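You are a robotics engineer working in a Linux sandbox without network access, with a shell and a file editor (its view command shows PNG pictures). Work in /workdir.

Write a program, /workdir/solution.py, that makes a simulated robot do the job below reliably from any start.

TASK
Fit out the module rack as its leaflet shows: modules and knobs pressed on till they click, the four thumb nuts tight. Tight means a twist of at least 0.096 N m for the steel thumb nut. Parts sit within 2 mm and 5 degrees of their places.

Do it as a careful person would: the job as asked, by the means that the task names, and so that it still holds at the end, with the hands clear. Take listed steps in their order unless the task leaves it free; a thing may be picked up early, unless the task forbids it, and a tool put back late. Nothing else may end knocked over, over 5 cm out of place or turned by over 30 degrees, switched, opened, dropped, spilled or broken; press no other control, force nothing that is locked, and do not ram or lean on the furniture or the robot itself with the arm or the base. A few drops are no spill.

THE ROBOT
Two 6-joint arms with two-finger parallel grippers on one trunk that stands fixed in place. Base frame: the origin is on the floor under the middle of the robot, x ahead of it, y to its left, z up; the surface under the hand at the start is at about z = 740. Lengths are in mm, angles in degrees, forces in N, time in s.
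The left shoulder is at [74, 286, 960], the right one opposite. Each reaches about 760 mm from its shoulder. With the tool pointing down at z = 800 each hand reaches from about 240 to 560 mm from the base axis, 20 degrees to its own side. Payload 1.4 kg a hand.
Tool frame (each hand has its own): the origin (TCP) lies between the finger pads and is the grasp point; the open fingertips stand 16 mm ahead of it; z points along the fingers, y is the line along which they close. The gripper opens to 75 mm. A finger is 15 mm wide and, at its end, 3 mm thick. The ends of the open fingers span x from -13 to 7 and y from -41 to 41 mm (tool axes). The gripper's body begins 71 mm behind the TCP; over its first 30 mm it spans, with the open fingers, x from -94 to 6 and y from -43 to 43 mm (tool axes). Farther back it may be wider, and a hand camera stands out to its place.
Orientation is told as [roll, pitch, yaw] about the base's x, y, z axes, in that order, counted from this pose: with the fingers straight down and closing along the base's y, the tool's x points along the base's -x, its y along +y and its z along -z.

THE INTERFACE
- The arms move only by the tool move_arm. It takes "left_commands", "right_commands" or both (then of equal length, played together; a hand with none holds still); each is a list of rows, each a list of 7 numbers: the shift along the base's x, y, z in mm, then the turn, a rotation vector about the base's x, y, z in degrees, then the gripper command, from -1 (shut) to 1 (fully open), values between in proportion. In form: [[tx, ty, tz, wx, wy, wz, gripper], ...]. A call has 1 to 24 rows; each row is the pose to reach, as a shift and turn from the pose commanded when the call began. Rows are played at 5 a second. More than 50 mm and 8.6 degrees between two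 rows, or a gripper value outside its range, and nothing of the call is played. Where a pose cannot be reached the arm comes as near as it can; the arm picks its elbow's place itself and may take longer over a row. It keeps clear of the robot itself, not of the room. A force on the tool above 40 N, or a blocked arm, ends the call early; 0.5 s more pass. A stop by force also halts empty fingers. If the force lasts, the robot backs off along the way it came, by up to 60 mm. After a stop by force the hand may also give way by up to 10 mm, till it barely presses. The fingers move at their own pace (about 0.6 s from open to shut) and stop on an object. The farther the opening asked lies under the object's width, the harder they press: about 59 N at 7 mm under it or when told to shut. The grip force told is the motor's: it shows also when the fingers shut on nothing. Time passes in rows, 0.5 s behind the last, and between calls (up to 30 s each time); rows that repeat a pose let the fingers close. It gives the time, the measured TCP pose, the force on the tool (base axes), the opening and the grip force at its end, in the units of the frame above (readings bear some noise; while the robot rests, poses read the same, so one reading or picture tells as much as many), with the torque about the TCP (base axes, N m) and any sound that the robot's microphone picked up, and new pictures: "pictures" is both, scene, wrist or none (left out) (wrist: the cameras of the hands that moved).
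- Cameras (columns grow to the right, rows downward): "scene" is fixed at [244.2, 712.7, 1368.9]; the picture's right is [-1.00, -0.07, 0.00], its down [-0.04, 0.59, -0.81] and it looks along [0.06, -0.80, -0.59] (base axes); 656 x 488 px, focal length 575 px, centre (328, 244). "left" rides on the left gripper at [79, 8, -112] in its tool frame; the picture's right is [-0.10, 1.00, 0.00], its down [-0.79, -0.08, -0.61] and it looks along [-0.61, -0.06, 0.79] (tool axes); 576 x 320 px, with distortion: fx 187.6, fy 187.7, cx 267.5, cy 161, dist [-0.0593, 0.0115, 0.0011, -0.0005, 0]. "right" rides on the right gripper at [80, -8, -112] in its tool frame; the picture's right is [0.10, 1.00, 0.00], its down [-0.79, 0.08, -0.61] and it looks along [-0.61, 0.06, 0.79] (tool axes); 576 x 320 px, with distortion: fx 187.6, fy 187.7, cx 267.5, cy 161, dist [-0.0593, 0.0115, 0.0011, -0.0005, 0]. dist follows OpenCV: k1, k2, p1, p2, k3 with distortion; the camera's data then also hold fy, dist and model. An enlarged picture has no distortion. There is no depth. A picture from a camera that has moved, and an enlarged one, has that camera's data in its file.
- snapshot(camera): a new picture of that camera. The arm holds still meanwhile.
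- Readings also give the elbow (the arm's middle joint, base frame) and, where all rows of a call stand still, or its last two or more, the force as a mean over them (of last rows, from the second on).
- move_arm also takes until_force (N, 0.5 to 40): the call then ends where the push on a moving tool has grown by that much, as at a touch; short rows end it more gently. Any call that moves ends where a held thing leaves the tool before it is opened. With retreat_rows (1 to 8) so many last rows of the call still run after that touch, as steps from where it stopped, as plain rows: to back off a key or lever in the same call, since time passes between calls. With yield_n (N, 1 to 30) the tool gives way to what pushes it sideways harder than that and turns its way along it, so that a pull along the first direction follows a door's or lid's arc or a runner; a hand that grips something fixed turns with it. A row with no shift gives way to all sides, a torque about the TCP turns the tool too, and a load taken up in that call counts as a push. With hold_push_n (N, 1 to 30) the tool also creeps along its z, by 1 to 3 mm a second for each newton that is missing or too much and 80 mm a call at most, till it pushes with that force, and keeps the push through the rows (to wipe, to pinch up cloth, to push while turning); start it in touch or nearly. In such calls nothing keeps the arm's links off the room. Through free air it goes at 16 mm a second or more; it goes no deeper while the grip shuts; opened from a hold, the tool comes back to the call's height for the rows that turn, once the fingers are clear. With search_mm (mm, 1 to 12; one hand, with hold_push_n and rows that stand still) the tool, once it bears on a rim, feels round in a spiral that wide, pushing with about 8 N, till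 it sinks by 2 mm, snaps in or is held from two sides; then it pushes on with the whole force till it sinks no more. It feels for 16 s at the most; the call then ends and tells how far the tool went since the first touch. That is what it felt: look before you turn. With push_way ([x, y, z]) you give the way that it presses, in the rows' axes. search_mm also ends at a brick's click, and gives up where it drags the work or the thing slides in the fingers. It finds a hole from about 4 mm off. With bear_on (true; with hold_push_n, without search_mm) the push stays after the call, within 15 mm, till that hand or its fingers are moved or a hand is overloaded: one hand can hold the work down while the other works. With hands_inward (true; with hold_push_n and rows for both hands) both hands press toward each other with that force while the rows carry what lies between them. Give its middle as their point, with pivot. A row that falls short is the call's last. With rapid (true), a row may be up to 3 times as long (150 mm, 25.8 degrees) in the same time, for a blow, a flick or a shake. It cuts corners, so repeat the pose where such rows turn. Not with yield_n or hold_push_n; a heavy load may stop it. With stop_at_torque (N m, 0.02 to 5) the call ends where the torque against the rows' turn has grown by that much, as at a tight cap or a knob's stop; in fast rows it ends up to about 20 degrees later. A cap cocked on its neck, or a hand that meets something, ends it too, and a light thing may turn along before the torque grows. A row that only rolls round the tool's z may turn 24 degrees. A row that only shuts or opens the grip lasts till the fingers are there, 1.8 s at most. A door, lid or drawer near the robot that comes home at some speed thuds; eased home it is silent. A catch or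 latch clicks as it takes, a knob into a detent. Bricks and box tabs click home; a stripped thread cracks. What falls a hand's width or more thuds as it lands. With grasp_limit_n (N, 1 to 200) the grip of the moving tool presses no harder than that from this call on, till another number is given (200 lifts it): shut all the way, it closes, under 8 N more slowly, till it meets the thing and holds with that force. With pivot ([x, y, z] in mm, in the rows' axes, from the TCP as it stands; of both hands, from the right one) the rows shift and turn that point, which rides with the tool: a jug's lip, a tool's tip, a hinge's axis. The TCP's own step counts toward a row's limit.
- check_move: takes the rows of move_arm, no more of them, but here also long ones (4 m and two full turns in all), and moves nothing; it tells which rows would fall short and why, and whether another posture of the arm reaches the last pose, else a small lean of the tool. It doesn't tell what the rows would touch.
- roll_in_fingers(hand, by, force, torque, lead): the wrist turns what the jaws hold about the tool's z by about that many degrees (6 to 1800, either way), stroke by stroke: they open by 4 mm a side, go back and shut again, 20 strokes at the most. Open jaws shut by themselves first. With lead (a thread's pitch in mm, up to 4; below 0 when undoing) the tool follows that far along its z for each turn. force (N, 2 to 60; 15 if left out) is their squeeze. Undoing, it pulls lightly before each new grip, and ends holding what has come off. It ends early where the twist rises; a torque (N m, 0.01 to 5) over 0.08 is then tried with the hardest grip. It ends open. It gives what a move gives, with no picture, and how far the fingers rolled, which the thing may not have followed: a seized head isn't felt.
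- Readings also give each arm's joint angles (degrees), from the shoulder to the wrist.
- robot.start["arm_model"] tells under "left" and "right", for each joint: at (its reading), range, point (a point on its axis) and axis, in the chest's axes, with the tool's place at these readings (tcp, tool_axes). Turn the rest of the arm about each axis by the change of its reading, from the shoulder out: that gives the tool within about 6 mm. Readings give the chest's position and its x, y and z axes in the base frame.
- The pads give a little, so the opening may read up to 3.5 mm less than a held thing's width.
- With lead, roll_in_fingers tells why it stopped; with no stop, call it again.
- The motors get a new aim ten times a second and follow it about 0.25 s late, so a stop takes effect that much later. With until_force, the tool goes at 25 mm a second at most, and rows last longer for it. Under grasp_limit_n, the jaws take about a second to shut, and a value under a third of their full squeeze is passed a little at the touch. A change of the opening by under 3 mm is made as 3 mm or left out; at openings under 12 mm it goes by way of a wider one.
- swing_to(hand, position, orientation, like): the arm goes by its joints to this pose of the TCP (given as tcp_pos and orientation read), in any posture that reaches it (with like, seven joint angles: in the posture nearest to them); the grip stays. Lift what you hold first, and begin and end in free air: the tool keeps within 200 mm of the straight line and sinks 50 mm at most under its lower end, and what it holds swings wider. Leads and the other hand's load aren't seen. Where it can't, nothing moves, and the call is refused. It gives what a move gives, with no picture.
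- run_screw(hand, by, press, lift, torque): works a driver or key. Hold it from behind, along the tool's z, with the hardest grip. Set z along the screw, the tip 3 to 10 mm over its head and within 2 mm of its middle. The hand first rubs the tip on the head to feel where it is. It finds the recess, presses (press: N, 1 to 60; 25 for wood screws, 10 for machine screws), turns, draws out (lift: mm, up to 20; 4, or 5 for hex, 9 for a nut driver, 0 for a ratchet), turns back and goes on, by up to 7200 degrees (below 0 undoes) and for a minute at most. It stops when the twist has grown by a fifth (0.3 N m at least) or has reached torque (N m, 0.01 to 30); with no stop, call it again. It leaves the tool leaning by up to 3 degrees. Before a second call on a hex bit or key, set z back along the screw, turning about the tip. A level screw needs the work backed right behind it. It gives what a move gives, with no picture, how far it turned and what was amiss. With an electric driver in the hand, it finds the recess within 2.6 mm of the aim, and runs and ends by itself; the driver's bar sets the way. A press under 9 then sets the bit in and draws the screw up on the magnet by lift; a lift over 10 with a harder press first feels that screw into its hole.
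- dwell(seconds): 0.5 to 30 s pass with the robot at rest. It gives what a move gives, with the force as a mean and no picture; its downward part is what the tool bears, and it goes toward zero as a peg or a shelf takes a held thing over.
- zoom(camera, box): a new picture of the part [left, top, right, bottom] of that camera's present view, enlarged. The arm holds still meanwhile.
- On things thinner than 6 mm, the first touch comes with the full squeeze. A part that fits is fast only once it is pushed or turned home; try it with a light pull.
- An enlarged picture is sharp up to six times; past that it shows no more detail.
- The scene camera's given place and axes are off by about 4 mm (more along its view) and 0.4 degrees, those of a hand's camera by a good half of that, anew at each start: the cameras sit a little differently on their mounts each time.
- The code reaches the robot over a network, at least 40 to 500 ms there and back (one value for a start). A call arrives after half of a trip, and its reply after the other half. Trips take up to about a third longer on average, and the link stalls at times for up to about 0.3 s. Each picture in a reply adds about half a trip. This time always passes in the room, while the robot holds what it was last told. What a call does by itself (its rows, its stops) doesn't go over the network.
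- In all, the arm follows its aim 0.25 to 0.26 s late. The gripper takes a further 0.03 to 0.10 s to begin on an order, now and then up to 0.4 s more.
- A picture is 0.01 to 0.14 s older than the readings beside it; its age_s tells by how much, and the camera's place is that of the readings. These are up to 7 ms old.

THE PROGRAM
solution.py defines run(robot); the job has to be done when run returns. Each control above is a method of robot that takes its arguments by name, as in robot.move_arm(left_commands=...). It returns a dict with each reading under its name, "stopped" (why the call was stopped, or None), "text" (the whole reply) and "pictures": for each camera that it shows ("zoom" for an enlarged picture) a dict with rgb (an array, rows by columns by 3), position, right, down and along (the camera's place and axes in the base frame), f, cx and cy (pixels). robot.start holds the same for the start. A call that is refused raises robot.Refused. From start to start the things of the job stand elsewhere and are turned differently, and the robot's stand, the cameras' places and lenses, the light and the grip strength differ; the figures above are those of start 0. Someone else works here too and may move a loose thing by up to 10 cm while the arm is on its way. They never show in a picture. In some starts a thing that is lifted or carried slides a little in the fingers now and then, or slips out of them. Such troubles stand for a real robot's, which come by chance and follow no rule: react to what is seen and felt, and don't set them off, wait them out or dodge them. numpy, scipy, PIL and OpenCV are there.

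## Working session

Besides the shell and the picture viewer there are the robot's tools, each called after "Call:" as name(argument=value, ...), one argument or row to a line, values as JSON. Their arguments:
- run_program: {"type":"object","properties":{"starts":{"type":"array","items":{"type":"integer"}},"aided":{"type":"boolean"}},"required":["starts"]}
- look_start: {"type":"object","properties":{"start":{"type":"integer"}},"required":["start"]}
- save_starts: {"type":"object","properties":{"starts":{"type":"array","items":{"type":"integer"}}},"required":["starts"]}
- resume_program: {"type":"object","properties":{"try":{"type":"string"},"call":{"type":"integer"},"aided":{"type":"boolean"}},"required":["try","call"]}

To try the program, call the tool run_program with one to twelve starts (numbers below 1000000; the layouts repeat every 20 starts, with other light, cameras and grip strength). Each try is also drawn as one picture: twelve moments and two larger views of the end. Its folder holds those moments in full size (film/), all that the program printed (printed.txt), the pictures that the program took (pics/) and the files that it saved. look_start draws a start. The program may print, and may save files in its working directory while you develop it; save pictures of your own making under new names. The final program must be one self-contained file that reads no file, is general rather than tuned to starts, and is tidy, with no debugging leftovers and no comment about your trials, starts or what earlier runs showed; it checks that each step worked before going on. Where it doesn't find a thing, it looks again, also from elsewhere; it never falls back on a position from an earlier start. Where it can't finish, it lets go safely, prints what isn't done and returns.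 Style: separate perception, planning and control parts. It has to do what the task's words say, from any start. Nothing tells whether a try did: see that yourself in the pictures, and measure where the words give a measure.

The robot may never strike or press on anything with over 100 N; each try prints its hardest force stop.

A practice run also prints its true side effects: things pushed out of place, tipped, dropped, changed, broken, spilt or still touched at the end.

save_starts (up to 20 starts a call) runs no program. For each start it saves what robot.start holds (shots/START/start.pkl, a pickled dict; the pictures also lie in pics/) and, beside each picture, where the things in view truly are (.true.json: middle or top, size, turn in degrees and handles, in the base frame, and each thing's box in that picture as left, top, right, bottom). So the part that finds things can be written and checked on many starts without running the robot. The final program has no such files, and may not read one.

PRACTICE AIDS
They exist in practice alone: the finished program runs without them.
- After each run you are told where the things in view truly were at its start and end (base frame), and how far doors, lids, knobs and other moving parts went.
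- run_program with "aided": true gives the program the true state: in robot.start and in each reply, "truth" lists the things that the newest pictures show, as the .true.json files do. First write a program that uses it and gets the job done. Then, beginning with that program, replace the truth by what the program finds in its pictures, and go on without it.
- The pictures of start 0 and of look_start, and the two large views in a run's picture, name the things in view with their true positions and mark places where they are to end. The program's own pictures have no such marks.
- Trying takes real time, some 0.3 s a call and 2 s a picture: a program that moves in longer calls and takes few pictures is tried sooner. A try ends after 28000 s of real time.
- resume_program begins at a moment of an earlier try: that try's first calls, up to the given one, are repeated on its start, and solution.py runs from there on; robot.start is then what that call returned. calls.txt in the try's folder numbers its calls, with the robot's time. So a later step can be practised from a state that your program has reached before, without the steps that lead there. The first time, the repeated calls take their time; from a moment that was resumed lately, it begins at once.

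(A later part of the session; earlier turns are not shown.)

```bash
cd /workdir; wc -l src/*.py tmp/dev.py; cat build.sh; cat src/p9_job.py
```

```text
   182 src/p0_geom.py
   206 src/p1_shape.py
   215 src/p2_view.py
   296 src/p3_world.py
   251 src/p4_find.py
   183 src/p5_terrain.py
   305 src/p6_plan.py
   205 src/p7_arm.py
   302 src/p8_scout.py
   479 src/p9_job.py
    90 tmp/dev.py
  2714 total
#!/bin/bash
# build.sh [dev files...] : concatenates the parts (and dev files) into solution.py
cd /workdir; cat src/p[0-9]*.py "$@" > solution.py; python3 -c "import solution" && wc -l solution.py


# ======================================================================================================
# Control: handling the parts
# ======================================================================================================

def closeness(thing):
    """How many times a picture of a thing between the fingers is enlarged."""
    return 4 if thing.round else 2


def squared_up(thing, grasp):
    """The pose in the tool of a thing that the pads have just centred and squared up."""
    planned, now = grasp.held[:3, :3], thing.local[:3, :3]
    swing = rotvec(turn_onto(planned[:, 2], now[:, 2]) if thing.round else now @ planned.T)[1]
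    return pose(carry(thing.local, grasp.centre) * [1, 0, 1], rot(swing * EY) @ planned) @ pose(-grasp.centre)


class Handler:
    """Takes loose parts up and sets them down."""

    HOVER = 26.0

    def __init__(self, world, scout):
        self.world, self.scout = world, scout
        self.grasp, self.origin = None, None        # how the last part was taken up, and from which pose

    def pick(self, thing, grasp):
        world, scout = self.world, self.scout
        on_thing = inverse(world.pose(thing)) @ grasp.tool

        def tool(height=0.0):
            return shifted(world.pose(thing) @ on_thing, height * EZ)

        arm = scout.use(grasp.hand)
        arm.rise()
        arm.open_to(grasp.opening)
        arm.travel(arm.above(tool()))
        scout.confirm(arm, thing, 3 if thing.round else 2)
        arm.go(tool(self.HOVER))
        scout.confirm(arm, thing, closeness(thing))
        arm.settle(tool(self.HOVER), 2.0, 1)
        scout.album, aim = [], np.zeros(3)
        for rise in (self.HOVER, 10, 10, 10):
            arm.dip(shifted(tool(), aim), rise, 1.0)
            miss = (arm.pose - tool())[:3, 3]
            if np.linalg.norm(miss[:2]) < 2.8 and -3 < miss[2] < 1.8:
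                break
            aim = np.clip(aim - 0.7 * miss, -3, 3)
        self.close_on(arm, thing, grasp)
        arm.rise()
        self.check_hold(arm, thing)
        return arm

    def close_on(self, arm, thing, grasp):
        world = self.world
        self.grasp, self.origin = grasp, world.pose(thing)
        arm.work_fingers(0.0, 5)
        if abs(arm.opening - grasp.width) > 3.5:
            thing.misses.append(grasp.tool[:3, :3])
            thing.sure = False
            arm.work_fingers(grasp.opening)
            raise Setback(f"the fingers did not close on the {thing} as planned")
        world.hand_over(thing, arm.hand)
        local = squared_up(thing, grasp)
        world.put(thing, local, spread((1.0, 0.4, 0.8), (0.7, 1.5, 0.7), local[:3, :3] @ grasp.centre), arm.hand)
        self.scout.look(arm, world.middle(thing), closeness(thing))

    def check_hold(self, arm, thing, point=None, times=None):
        """Looks at a held thing, and at what lies round a point; it has to sit in the fingers much as planned."""
        if arm.opening < self.grasp.width / 2:
            raise Setback(f"the {thing} has slipped out")
        self.scout.track(arm, thing, self.world.middle(thing) if point is None else point, times or closeness(thing))
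        planned, now = self.grasp.held, thing.local
        turn = angle_between(planned[:3, 2], now[:3, 2]) if thing.round else np.linalg.norm(twist_to(planned, now)[3:])
        if turn > 12 * DEG or np.linalg.norm(carry(now, self.grasp.centre) - carry(planned, self.grasp.centre)) > 10:
            raise Setback(f"the {thing} has shifted in the fingers")

    def set_down(self, arm, thing, target):
        world = self.world

        def tool(height=0.0):
            return shifted(target, height * EZ) @ inverse(thing.local)

        arm.travel(arm.above(tool()))
        self.scout.track(arm, thing, (world.middle(thing) + target[:3, 3]) / 2, 2)
        arm.go(tool(16))
        self.scout.track(arm, thing, world.middle(thing), closeness(thing))
        for depth in (3.0, 6.0):
            arm.dip(tool(), 10, depth)
            if (arm.pose - tool())[2, 3] < 2.0:
                break
        arm.work_fingers(arm.opening + RELEASE[False])
        world.hand_over(thing, None)
        thing.sure, thing.misses, self.scout.refuted = False, [], []
        arm.rise()

    def empty_hands(self):
        """After a setback: sets down what is still held, and takes the hands up."""
        world = self.world
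        for hand, arm in self.scout.arms.items():
            thing = world.held(hand)
            arm.rise()
            if thing and arm.opening < self.grasp.width / 2:
                world.forget(thing)
                self.scout.album, self.scout.refuted = [], []
            elif thing:
                self.scout.track(arm, thing, world.middle(thing), closeness(thing))
                move = Planner(world, thing, None, hand).aside([self.grasp._replace(held=thing.local)])
                self.set_down(arm, thing, move.target if move else self.origin)


class HoleOdds:
    """Where a hole may lie round the place at which it is seen, given the landings that missed it."""

    GRID = level_shifts(3.5, 0.35)[:, :2]
    CAPTURE, SCATTER = 0.7, 0.7

    def __init__(self):
        squares = (self.GRID ** 2).sum(1)
        self.odds = np.exp(-0.5 * squares / 0.7 ** 2) + 0.03 * np.exp(-0.5 * squares / 1.8 ** 2)

    def missed(self, landing):
        self.odds *= 1 - 0.7 * np.exp(-(np.linalg.norm(self.GRID - landing, axis=1) / self.CAPTURE) ** 4)

    def best_aim(self):
        squares = ((self.GRID[:, None] - self.GRID) ** 2).sum(2)
        return self.GRID[(np.exp(-0.5 * squares / self.SCATTER ** 2) @ self.odds).argmax()]


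class Mounting:
    """Puts one held part on its seat. The arm is too coarse to hit it at once, so it taps till the part sinks in."""

    RISE, DEPTH, TAPS = 6.0, 7.0, 45

    def __init__(self, handler, arm, thing, seat, target):
        self.handler, self.world, self.arm, self.thing, self.seat = handler, handler.world, arm, thing, seat
        turn = self.world.pose(seat.base)[:3, :3].T @ target[:3, :3]
        self.local = seat.local @ pose(R=rots(2, np.arctan2(turn[1, 0], turn[0, 0]) * thing.round))

    def seated(self):
        return self.world.pose(self.seat.base) @ self.local

    def tool(self, height, offset=(0.0, 0.0)):
        """The pose of the tool that holds the part so high over its seat, and so far beside it."""
        return shifted(self.seated(), (*offset, height)) @ inverse(self.thing.local)

    def gap(self):
        return (self.world.pose(self.thing) - self.seated())[:3, 3]

    def look(self, times=None):
        mouth = self.seated()[:3, 3] + self.seat.entry * EZ
        self.handler.check_hold(self.arm, self.thing, (mouth + self.world.middle(self.thing)) / 2, times)
        if self.seat.base.doubts > 1:
            raise Setback(f"the {self.seat.base} is not where it was last seen")

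    def press(self, height, *forces):
        self.arm.press(self.tool(height), self.seated()[:3, 3] + height * EZ, *forces)

    def carry_out(self):
        """Leaves the part on its seat; tells whether it clicked home."""
        arm, thing, entry = self.arm, self.thing, self.seat.entry
        arm.travel(arm.above(self.tool(entry)))
        self.look(2)
        arm.go(self.tool(entry + 14))
        self.look()
        arm.go(self.tool(entry + self.RISE))
        self.look()
        arm.clicked()
        self.tap_in()
        try:
            return thing.kind != "nut" and push_till_click(arm, self.tool(0.0), self.seated()[:3, 3], thing)
        finally:
            height = max(self.gap()[2], 0.0)
            self.world.put(thing, shifted(self.local, height * EZ), spread((0.3, 0.3, 1.5), 0.2), self.seat.base)
            arm.work_fingers(arm.opening + RELEASE[True])

    def find_level(self):
        """The height at which a round part stands on its shaft or stud, felt by setting it down beside the hole."""
        beside = 3.5 * unit(self.arm.pose[:2, 1])
        for offset in (beside, -beside, 1.5 * beside):
            self.arm.dip(self.tool(self.seat.entry, offset), self.RISE, self.DEPTH)
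            if 1.8 < np.linalg.norm(self.gap()[:2]) < 7:
                break
        self.world.felt(self.thing, self.seat.base, self.gap()[2] - self.seat.entry + 0.3)
        return self.look_again(self.gap()[2])

    def look_again(self, level):
        """Lifts the part off a level for another look; returns that level as it is then reckoned."""
        self.arm.go(self.tool(level + self.RISE))
        before = self.gap()[2]
        self.look()
        change = self.gap()[2] - before
        return level + change if abs(change) < 1.5 else level

    def tap_in(self):
        arm, thing = self.arm, self.thing
        levels = [self.find_level() if thing.round else self.seat.entry]
        hole, drift = HoleOdds(), np.zeros(2)
        for tap in range(1, self.TAPS + 1):
            aim, level = hole.best_aim(), np.median(levels[-3:])
            arm.dip(self.tool(level, aim - drift), self.RISE, self.DEPTH if thing.round else 18.0)
            landing, height = self.gap()[:2], self.gap()[2]
            if level - height > (1.5 if thing.round else 6.0) and self.goes_on(level):
                return
            hole.missed(landing)
            drift = np.clip(drift + max(1 / (tap + 1), 0.25) * (landing - aim), -4, 4)
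            if not thing.round:
                self.look_again(level)
            elif height > level + 3 or tap % 14 == 0:
                self.look_again(max(height, level))
                levels = [self.find_level()]
            elif tap % 7 == 0:
                levels = [self.look_again(level)]
            elif height > level - 1.5:
                levels.append(height)
        raise Setback(f"the {thing} does not find its seat")

    def goes_on(self, level):
        """Whether the part, having sunk a little, goes on down under a light push."""
        if self.thing.kind == "module":
            self.arm.go(self.tool(4.0), 6.0, free=False)
            self.press(4.0, 4.0)
            return self.gap()[2] < 7.5
        if self.thing.kind != "nut":
            self.press(level - self.seat.entry + 3.0, 3.0)
            return level - self.gap()[2] > 5.5
        if level - self.gap()[2] < 2.5:
            self.press(level - 3.5, 3.0)
        if level - self.gap()[2] < 2.5:
            return False
        self.start_thread()
        return level - self.gap()[2] > 2.7

    def start_thread(self):
        """Turns a nut that has sunk on its stud, pushing lightly, as far as the hand can."""
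        arm, world = self.arm, self.world
        centre, start = pose(world.pose(self.thing)[:3, 3]), self.tool(self.gap()[2], self.gap()[:2])
        tools = centre @ poses_of(0.0, rots(2, -np.arange(6, 151, 6) * DEG)) @ inverse(centre) @ start
        costs = crowded(effort(world, arm.hand, tools, 20), world, terrain_of(world), arm.hand, tools, STROKE_OPENING)
        count = np.argmin(np.append(np.isfinite(costs), False))
        arm.follow([arm.joints_at(shifted(T, -5 * EZ)) for T in tools[:count]], free=False)
        arm.press(arm.pose, centre[:3, 3], 1.0)


def push_till_click(arm, tool, point, thing):
    """Presses at a point of a part ever harder, taking the load off each time; tells whether it clicked."""
    with contextlib.suppress(Setback):          # an arm that stops has given all it can, and takes the load off itself
        for force in (14, 20, 26, 31) if thing.round else (21, 26, 31):
            arm.press(tool, point, force, 0.0)
            if arm.clicked():
                return True
    return arm.clicked()


class Finisher:
    """Checks the parts that sit on their seats, and pushes home those that have not clicked."""

    def __init__(self, world, scout):
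        self.world, self.scout = world, scout

    def height(self, arm, thing, seat, times):
        """How high a part is seen to sit over its seat."""
        world = self.world
        world.loosen(thing, (0, 0, 0.6), 0)
        if self.scout.look(arm, world.middle(thing), times)[1].get(thing, 1.0) < POOR_MATCH:
            thing.doubts += 1
        return thing.local[2, 3] - seat.local[2, 3]

    def inspect(self, arm, thing, seat, clicked):
        """Takes the hand off a part that it has pressed on, and sees whether that is home."""
        arm.go(shifted(arm.pose, 24 * EZ), 7.0)
        self.world.loosen(self.world.rack, (0.5, 0.5, 0), (0, 0, 0.2))
        height = self.height(arm, thing, seat, closeness(thing))
        thing.fitted = clicked and not thing.doubts
        if thing.doubts and not clicked:
            self.world.forget(thing)
        return height

    def push(self, thing, seat):
        """Pushes a part home with the shut fingertips."""
        world = self.world
        top = np.array([0.0 if thing.round else HANDLE_X, 0.0, thing.shape.high[2]])
        plan = plan_push(world, thing, carry(world.pose(thing), top))
        if plan is None:
            raise Setback(f"no finger gets at the {thing}")
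        arm, on_thing = self.scout.use(plan[0]), inverse(world.pose(thing)) @ plan[1]
        arm.rise()
        arm.open_to(0.0)
        arm.travel(arm.above(plan[1]))
        self.height(arm, thing, seat, 2)
        arm.settle(shifted(world.pose(thing) @ on_thing, 10 * EZ), 1.5, 3)
        arm.dip(world.pose(thing) @ on_thing, 8, 4)
        clicked = push_till_click(arm, arm.pose, carry(arm.pose, FINGERTIP_Z * EZ), thing)
        arm.open_to(LOOKING_WIDTH)
        if self.inspect(arm, thing, seat, clicked) < 1.0 and thing.found:
            thing.fitted = True


class Tightening:
    """Turns a nut that sits on its stud, stroke by stroke, till it is tight."""

    GRIP = 30.0             # N, while the nut runs freely
    TWIST = 0.18            # N m, at which the last stroke ends

    def __init__(self, finisher, nut, seat):
        self.finisher, self.world, self.nut, self.seat = finisher, finisher.world, nut, seat
        plan = plan_strokes(self.world, nut, seat)
        if plan is None:
            raise Setback("no hand can turn the thumb nut")
        self.arm, self.on_seat = finisher.scout.use(plan[0]), inverse(self.world.pose(seat.base) @ seat.local) @ plan[1]

    def tools(self, lift=0.0):
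        """The tool poses of a stroke round the nut at its present height."""
        return pose(self.world.pose(self.nut)[:3, 3] + lift * EZ, self.world.pose(self.seat.base)[:3, :3]) @ self.on_seat

    def approach(self):
        arm = self.arm
        arm.rise()
        arm.open_to(STROKE_OPENING)
        arm.travel(arm.above(self.tools()[0]))
        arm.go(self.tools(20)[0])
        self.finisher.height(arm, self.nut, self.seat, 4)
        arm.settle(self.tools(20)[0], 2.0, 1)
        arm.go(self.tools()[0], 5.0)

    def height(self):
        """Brings the open fingers round the nut, and sees how far it still has to go."""
        self.arm.settle(self.tools()[0], 3.0, 2)
        height = self.finisher.height(self.arm, self.nut, self.seat, 5)
        if self.nut.doubts > 3:
            self.world.forget(self.nut)
            raise Setback("the thumb nut is not on its stud")
        return height

    def turn(self, push, rows, **options):
        """Shuts the fingers and turns through one stroke, in so many rows for each of its steps."""
        arm = self.arm
        aside = pose((np.clip((inverse(self.tools()[0]) @ arm.pose)[0, 3], -3, 3), 0, 0))
        path = [arm.joints_at(T @ aside) for T in self.tools(-push)]
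        arm.open_to(0.0)
        arm.follow([q for a, b in zip(path, path[1:]) for q in np.linspace(a, b, rows + 1)[1:]], 5, False, **options)

    def turn_back(self):
        self.arm.open_to(STROKE_OPENING)
        self.arm.follow([self.arm.joints_at(T) for T in self.tools()[::-1]], 3, grasp_limit_n=Arm.FULL_GRIP, rapid=True)

    def run_down(self):
        """Turns the nut in quick strokes till it has come down on its panel, or sinks no more."""
        heights, window = [self.height()], 1 + 42 // (len(self.on_seat) - 1)
        while heights[-1] > 0.3 and (len(heights) <= window or heights[-1 - window] - heights[-1] > 0.5):
            self.turn(5.0 * (heights[-1] > 4), 1, grasp_limit_n=self.GRIP, rapid=True)
            self.turn_back()
            heights.append(self.height())

    def pull_tight(self):
        """Makes a slow stroke with the hardest grip; tells whether the full twist stopped it at once."""
        arm, start = self.arm, self.arm.pose
        try:
            self.turn(0.0, 3, grasp_limit_n=Arm.FULL_GRIP, stop_at_torque=self.TWIST)
        except Setback:
            tight = "torque" in str(arm.reply["stopped"]) and abs(twist_to(start, arm.pose)[5]) < 30 * DEG
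            arm.work_fingers(STROKE_OPENING)
            self.approach()
            return tight
        self.turn_back()
        return False

    def carry_out(self):
        """The nut counts as tight once it has withstood the full twist twice on end, down on its panel."""
        self.approach()
        self.run_down()
        withstood = 0
        for _ in range(7):
            withstood = withstood + 1 if self.pull_tight() else 0
            height = self.height()
            if withstood == 2:
                self.nut.fitted = height < 1.2
                return


# ======================================================================================================
# The job
# ======================================================================================================

# The leaflet's steps; each names the parts that it puts on, by kind and by the colour of their module.
STEPS = [[("module", "red"), ("module", "blue")], [("module", "yellow"), ("module", "green")],
         *([(kind, colour) for colour in COLOURS] for kind in ("nut", "large", "small"))]


class Job:
    ROUNDS, TRIES = 2, 9

    def __init__(self, robot):
        start = robot.start
        self.world = World({hand: inverse(tool_reading(start, hand)) @ camera_pose(start["pictures"][hand]) for hand in HANDS})
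        self.scout = Scout(self.world, {hand: Arm(robot, self.world, hand) for hand in HANDS})
        self.handler, self.finisher = Handler(self.world, self.scout), Finisher(self.world, self.scout)
        self.scene, self.done = start["pictures"]["scene"], set()

    def carry_out(self):
        self.scout.prepare(self.scene)
        self.scout.take_stock()
        for step in STEPS:
            for _, item in itertools.product(range(self.ROUNDS), step):
                if item not in self.done and self.fit(*item):
                    self.done.add(item)
            if not self.done.issuperset(step):
                return

    def candidates(self, kind, colour):
        world = self.world
        if kind != "nut":
            return [thing for thing in world.parts if (thing.kind, thing.colour) == (kind, colour)]
        return [nut for nut in world.nuts if nut.parent is not world.rack or abs(nut.local[1, 3] - SLOT_Y[colour]) < 10]

    def fit(self, kind, colour):
        """Works on one part till it is home; tells whether that succeeded."""
        for _ in range(self.TRIES):
            try:
                self.handler.empty_hands()
                if self.world.rack.doubts > 1:
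                    self.scout.regain_bearings()
                thing = self.scout.locate(self.candidates(kind, colour))
                self.advance(thing, seat_of(self.world, thing, colour))
                if thing.fitted:
                    return True
            except Setback as setback:
                print(f"Setback: {setback}.")
        return False

    def advance(self, thing, seat):
        """Makes the next move with a part."""
        world, handler, finisher = self.world, self.handler, self.finisher
        if thing.parent is seat.base:
            return Tightening(finisher, thing, seat).carry_out() if thing.kind == "nut" else finisher.push(thing, seat)
        move = Planner(world, thing, seat, self.scout.hand).next_move()
        if move is None:
            self.make_room(thing, seat)
        elif move.final:
            arm = handler.pick(thing, move.grasp)
            clicked = Mounting(handler, arm, thing, seat, move.target).carry_out()
            finisher.inspect(arm, thing, seat, clicked)
        else:
            handler.set_down(handler.pick(thing, move.grasp), thing, move.target)

    def make_room(self, thing, seat):
        """Moves a neighbour out of the way of a part that no hand can take."""
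        world, scout = self.world, self.scout
        neighbour = plan_clearing(world, thing, seat, scout.hand)
        if neighbour is None:
            scout.refuted.append(world.middle(thing))
            world.forget(thing)
            raise Setback(f"no hand can bring the {thing} to its place")
        keep_clear = Shape().cylinder(0, 0, 110, (0, 40), "any").done(30), pose((*world.middle(thing)[:2], TABLE_Z))
        move = Planner(world, scout.locate([neighbour]), None, scout.hand, keep_clear=[keep_clear]).aside()
        if move is None:
            raise Setback(f"the {neighbour} is in the way of the {thing}")
        self.handler.set_down(self.handler.pick(neighbour, move.grasp), neighbour, move.target)

    def leave(self):
        """Lets go of everything, takes the hands away and tells what is not done."""
        for action in (self.handler.empty_hands, *(arm.park for arm in self.scout.arms.values())):
            try:
                action()
            except Setback as setback:
                print(f"Setback: {setback}.")
        missing = [f"{kind} ({colour})" for step in STEPS for kind, colour in step if (kind, colour) not in self.done]
        print(f"Not done: {', '.join(missing)}." if missing else "The rack is fitted out.")


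def run(robot):
    job = Job(robot)
    try:
        job.carry_out()
    except Setback as setback:
        print(f"Setback: {setback}.")
    finally:
        job.leave()
```

```bash
cd /workdir; cat src/p8_scout.py
```

```text
# ======================================================================================================
# Control: looking for things
# ======================================================================================================

class Scout:
    """Leads the hands' cameras to where they find the things, and keeps the estimates fresh."""

    OVERLOOKS = [(370, 90, -15, 12), (400, 170, -40, 15), (330, 20, -35, 18), (420, 120, 15, 15)]     # x, y, yaw, tilt
    HINT, LIKELY, CERTAIN = 0.27, 0.42, 0.55        # shares of a thing's edges that have to be found

    def __init__(self, world, arms):
        self.world, self.arms, self.hand = world, arms, HANDS[0]
        self.rng = np.random.default_rng(0)
        self.album = []                 # survey pictures, taken since anything was last moved
        self.refuted = []               # places that looked like a part from afar, but not from close by

    def use(self, hand):
        """Clears the bench of the other arm."""
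        for other, arm in self.arms.items():
            if other != hand:
                arm.park()
        self.hand = hand
        return self.arms[hand]

    def observe(self, arm, picture):
        scores = self.world.observe(picture, arm.hand, arm.opening)
        for thing in scores:
            score = max(score for part, score in scores.items() if part is thing or (part.parent is thing and part.fitted))
            if picture.f > 1.2 * np.linalg.norm(self.world.middle(thing) - picture.eye):
                thing.doubts = thing.doubts + 1 if score < 0.7 * POOR_MATCH else 0
        return scores

    def look(self, arm, point, times):
        """Takes in an enlarged picture round a point; returns it, and how well the things in it matched."""
        local = carry(inverse(self.world.camera(arm.hand)), point)
        picture = arm.zoom(local[:2] / local[2], times)
        return picture, self.observe(arm, picture)

    def viewpoints(self, hand, centre, low, high, count=2500):
        return Viewpoints(self.world, terrain_of(self.world), hand, centre + low, centre + high, count, self.rng)

    def best_viewpoint(self, centre, low, high, rate):
        """Of the poses with a camera in a box, the one that is rated best: its hand and pose."""
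        options = [(0.0, None, None)]
        for hand in HANDS:
            views = self.viewpoints(hand, centre, low, high)
            if len(views.poses):
                rating = rate(views) * views.nearness * (1.0 if hand == self.hand else 0.65)
                options.append((rating.max(), hand, views.poses[rating.argmax()]))
        return max(options, key=lambda option: option[0])[1:]

    def go_to_look(self, hand, T):
        arm = self.use(hand)
        arm.rise()
        arm.open_to(LOOKING_WIDTH)
        arm.travel(T)
        return arm

    # ---- Tying the arms to the room

    def prepare(self, scene):
        world = self.world
        for picture in self.overviews(scene):
            fit = find_rack(world, picture)
            if fit and fit.score > self.LIKELY:
                break
        else:
            raise Setback("the rack is not to be seen")
        world.site = pose((*fit.T[:2, 3], BOARD_Z), rots(2, np.arctan2(fit.T[1, 0], fit.T[0, 0])))
        world.put(world.rack, world.site, spread((40, 40, 0.1), (0.05, 0.05, 8)))
        for hand in HANDS:
            self.calibrate(hand, 4)
            world.site = world.pose(world.rack)
        world.anchor(world.board)

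    def overviews(self, scene):
        """Pictures in which to look for the rack: that of the fixed camera first, then wide ones from the hands."""
        picture = Picture(scene, white_of(scene["rgb"]))
        picture.hand = STAND, np.eye(4)
        yield picture
        for hand, (x, y, yaw, tilt) in itertools.product(HANDS, self.OVERLOOKS):
            side = SIDE[hand]
            yield self.go_to_look(hand, pose((x, y * side, 1010), tool_axes(yaw * side * DEG, tilt * DEG))).snapshot()

    def calibrate(self, hand, count):
        """Looks at the rack from so many postures, which ties this arm's readings to the room."""
        sighted = 0
        for _ in range(count + 5):
            sighted += self.sight_rack(self.go_to_look(hand, self.telling_view(hand)))
            if sighted == count:
                return
        raise Setback(f"the {hand} hand does not see the rack")

    def telling_view(self, hand):
        """Of some poses from which the whole rack is seen, the one in which the arm's errors are least known."""
        world, rack = self.world, self.world.pose(self.world.rack)
        views = self.viewpoints(hand, rack[:3, 3], [-280, -300, 230], [120, 300, 350], 4000)
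        corners = carry(rack, [(x, y, STUD_TOP) for x in (-70, 70) for y in (-98, 98)])
        usable = np.argsort(-np.minimum(views.worth(corners, WIDE_WINDOW).min(1), 0.25), kind="stable")[:25]
        rates = np.zeros((len(usable), 6, len(world.P)))
        for rate, q, T in zip(rates, views.joints[usable], views.poses[usable]):
            rate[:, world.arm_slot[hand]] = lever(rack[:3, 3] - T[:3, 3]) @ world.errors[hand].rate(q, 0.0)
        rates = (rates - world.rate(world.rack)) * np.repeat([1, 150], 3)[:, None]
        return views.poses[usable[((rates @ world.P) * rates).sum((1, 2)).argmax()]]

    def sight_rack(self, arm):
        """Finds the rack afresh in a wide picture; tells whether it was there."""
        world, wide = self.world, arm.snapshot()
        for near in (world.pose(world.rack), None):
            fit = find_rack(world, wide, near)
            if fit and fit.score > self.CERTAIN:
                break
        else:
            return False
        world.seen_at(arm.hand, world.rack, inverse(wide.T) @ fit.T, 4 * fit.covariance + spread(1, 0.3))
        self.observe(arm, wide)
        if not world.board.found:
            guess = world.pose(world.rack) @ pose((-60, 0, 0))
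            level = best_guesses(world.board.shape, [guess], world.solids(), [wide], 40, 1)[0]
            world.put(world.board, level, spread((5, 5, 0.1), (0.05, 0.05, 1)))
        self.look(arm, world.middle(world.rack), 2)
        return True

    def regain_bearings(self):
        """Allows for a rack that has moved and for arms that are not where they are thought to be."""
        self.world.loosen(self.world.rack, (30, 30, 0), (0, 0, 8))
        for hand in HANDS:
            self.world.doubt_arm(hand)
            self.calibrate(hand, 3)

    # ---- Searching

    def take_stock(self):
        """Finds all the parts, so that no hand runs into one; what is not plain from afar is looked at closely."""
        parts = self.world.parts
        for views in ((8, 12), (0, 4), (0, 3)):
            self.search(parts, len(parts), views)
            for thing in parts:
                if thing.found and not thing.sure and thing.score < (0.8 if thing.kind == "nut" else 0.65):
                    self.examine(thing)

    def search(self, wanted, count, views):
        """Surveys the bench, least seen places first, till so many of the wanted things are found."""
        world, unread, tried = self.world, list(self.album), []
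        for taken in itertools.count():
            for picture in self.album[-1:]:
                self.spot_modules(picture)
            done = taken == views[1]
            while unread and (done or all(module.found for module in world.modules.values())):
                self.spot_small_parts(unread.pop(), tried)
            if done or (taken >= views[0] and sum(thing.plain for thing in wanted) >= count):
                return
            picture = self.survey([thing for thing in wanted if not thing.plain])
            self.album.append(picture)
            unread.append(picture)

    def survey(self, missing):
        """Takes the picture that best shows the places where the missing things may still be."""
        world, terrain = self.world, terrain_of(self.world)
        x, y = (np.arange(low + 12, high - 5, 20) for low, high in SEARCH_AREA.T)
        places = carry(world.site, [(a, b, 0) for a in x for b in y])
        places[:, 2] = world.floor(places) + 8
        places = places[terrain.at(places) < places[:, 2] + 12]
        odds = np.ones(len(places))
        for thing in missing:
            if thing.last_place is not None:
                odds += 30 * np.exp(-(np.linalg.norm((places - thing.last_place)[:, :2], axis=1) / 110) ** 4)
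        for picture in self.album:
            odds *= 1 - 0.97 * np.minimum(1.3 * terrain.shown(picture, places), 1)
        hand, T = self.best_viewpoint(world.site[:3, 3], [-280, -380, 190], [160, 380, 330],
                                      lambda views: views.worth(places, SURVEY_WINDOW) @ odds)
        if hand is None:
            raise Setback("no hand gets to a place from which to search")
        arm = self.go_to_look(hand, T)
        picture = arm.zoom(SURVEY_WINDOW.mean(0), 2)
        self.observe(arm, picture)
        return picture

    def spot_modules(self, picture):
        """A patch of a module's colour that does not show enough of it gets a look of its own."""
        world = self.world
        for module in world.modules.values():
            place = None if module.found else module_spot(world, picture, module.colour)
            if place is None or self.is_refuted(place, 20) or self.accept(Verdict(world, [module], place, [picture], 35), self.LIKELY):
                continue
            closer = self.view_of(place, 70, 2, [])
            again = module_spot(world, closer, module.colour) if closer else None
            if again is None or not self.accept(Verdict(world, [module], again, [closer], 40), self.LIKELY):
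                self.refuted.append(place)

    def spot_small_parts(self, picture, tried):
        world = self.world
        for _, place, colours in sorted(small_spots(world, picture), key=lambda spot: -spot[0] - 5 * bool(spot[2]))[:14]:
            things = [knob for knob in world.knobs if knob.colour in colours]
            things = things or [min(world.nuts, key=lambda nut: nut.score + nut.sure)]
            things = [thing for thing in things if not thing.sure]
            if things and not self.is_refuted(place, 10) and sum(np.linalg.norm(place - spot) < 9 for spot in tried) < 3:
                tried.append(place)
                verdict = Verdict(world, things, place, self.album, 8)
                if verdict.score and verdict.merit > verdict.thing.score:
                    self.accept(verdict, self.HINT if colours else self.LIKELY)

    def is_refuted(self, place, within):
        return any(np.linalg.norm((place - spot)[:2]) < within for spot in self.refuted)

    def accept(self, verdict, least):
        """Takes a thing to lie as the verdict says, if it matches well enough and nothing else lies there."""
        world = self.world
        if verdict.score <= least:
            return False
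        thing, middle = verdict.thing, carry(verdict.fit.T, verdict.thing.shape.middle)
        rivals = [other for other in world.parts
                  if other.loose and other is not thing and np.linalg.norm(world.middle(other) - middle) < 12]
        if any(other.sure or other.score > verdict.merit - 0.05 for other in rivals):
            return False
        for other in rivals:
            world.forget(other)
        world.put(thing, verdict.fit.T, verdict.fit.covariance + spread((1.2, 1.2, 0), (0, 0, 0.5)))
        thing.score = verdict.merit
        return True

    def view_of(self, place, radius, times, earlier):
        """A close picture of a place, from another side than the earlier ones; None if no camera gets there."""
        def rate(views):
            rays = unit(views.eyes - place)
            rating = views.worth(place + level_shifts(radius, radius), CLOSE_WINDOW).mean(1) ** 2
            rating *= 1 - 0.9 * np.maximum(rays[:, 2] - 0.7, 0)
            for picture in earlier:
                rating *= np.minimum(np.linalg.norm(rays - unit(picture.eye - place), axis=1), 1.0)
            return rating / np.linalg.norm(views.eyes - place, axis=1)

        hand, T = self.best_viewpoint(place, [-230, -230, 150], [200, 230, 270], rate)
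        return self.look(self.go_to_look(hand, T), place, times)[0] if hand else None

    def examine(self, thing):
        """Looks closely at where a thing is thought to lie, from more sides till it is clear what lies there and how."""
        world, place, pictures = self.world, self.world.middle(thing), []
        rivals = [other for other in world.knobs if other.colour == thing.colour and not other.sure and thing.round]
        least_looks = 1 + thing.plain
        world.forget(thing)
        for count in range(1, 5):
            picture = self.view_of(place, 6, 4, pictures) if thing.round else self.view_of(place, 45, 2, pictures)
            if picture is None:
                break
            pictures.append(picture)
            verdict = Verdict(world, rivals or [thing], place, pictures, 12 if thing.round else 25)
            clear = verdict.lead > (0.1, 0.07, 0.055, 0.03)[count - 1]
            if clear and self.accept(verdict, self.CERTAIN - (0.015 if thing.kind == "nut" else 0.04) * (count - 1)):
                verdict.thing.sure = True
                return
            if verdict.score < 0.15 + 0.07 * count and count >= least_looks:
                break
        self.refuted.append(place)
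        self.album = [picture for picture in self.album if not picture.holds(picture.project(place)[0])]

    def locate(self, things):
        """One of these things, once it is known where and how it lies, and where the modules are."""
        world, modules = self.world, list(self.world.modules.values())
        for _ in range(6):
            for thing in world.parts:
                if thing.loose and thing.doubts > 1:
                    self.examine(thing)
            if not all(module.found for module in modules):
                self.search(modules, len(modules), (0, 6))
            if not any(thing.plain for thing in things):
                self.search(things, 1, (0, 3 if len(self.album) > 9 else 10))
            found = [thing for thing in things if thing.found]
            if not found:
                break
            thing = max(found, key=lambda thing: (not thing.loose, thing.sure, thing.plain, world.middle(thing)[1]))
            if thing.sure:
                return thing
            self.examine(thing)
        self.album, self.refuted = [], []
        raise Setback(f"the {things[0]} is not to be seen")

    # ---- Keeping track

    def confirm(self, arm, thing, times):
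        """Refines the place of a loose thing from over it, and makes sure that it and the modules have not moved."""
        world = self.world
        world.loosen(thing, (0.7, 0.7, 0), (0, 0, 0.7))
        if self.look(arm, world.middle(thing), times)[1].get(thing, 1.0) < POOR_MATCH:
            thing.sure = False
            raise Setback(f"the {thing} is not as it was last seen")
        if any(module.loose and module.doubts > 1 for module in world.modules.values()):
            raise Setback("a module is not where it was last seen")

    def track(self, arm, thing, point, times):
        """Refines the pose of a held thing, which may have slid, and of what is to be seen round a point."""
        world = self.world
        world.loosen(thing, (0.1, 0.1, 0.7), 0.4)
        picture, scores = self.look(arm, point, times)
        if scores.get(thing, 0.0) < self.CERTAIN:
            fit = find_held(world, thing, picture)
            if fit and fit.score > max(scores.get(thing, 0.0) + 0.08, self.LIKELY):
                world.put(thing, inverse(arm.pose) @ fit.T, spread(0.3, 0.7), arm.hand)
                world.loosen(thing, (0.3, 0.3, 2), 1)
                scores = self.observe(arm, picture)
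        return scores
```

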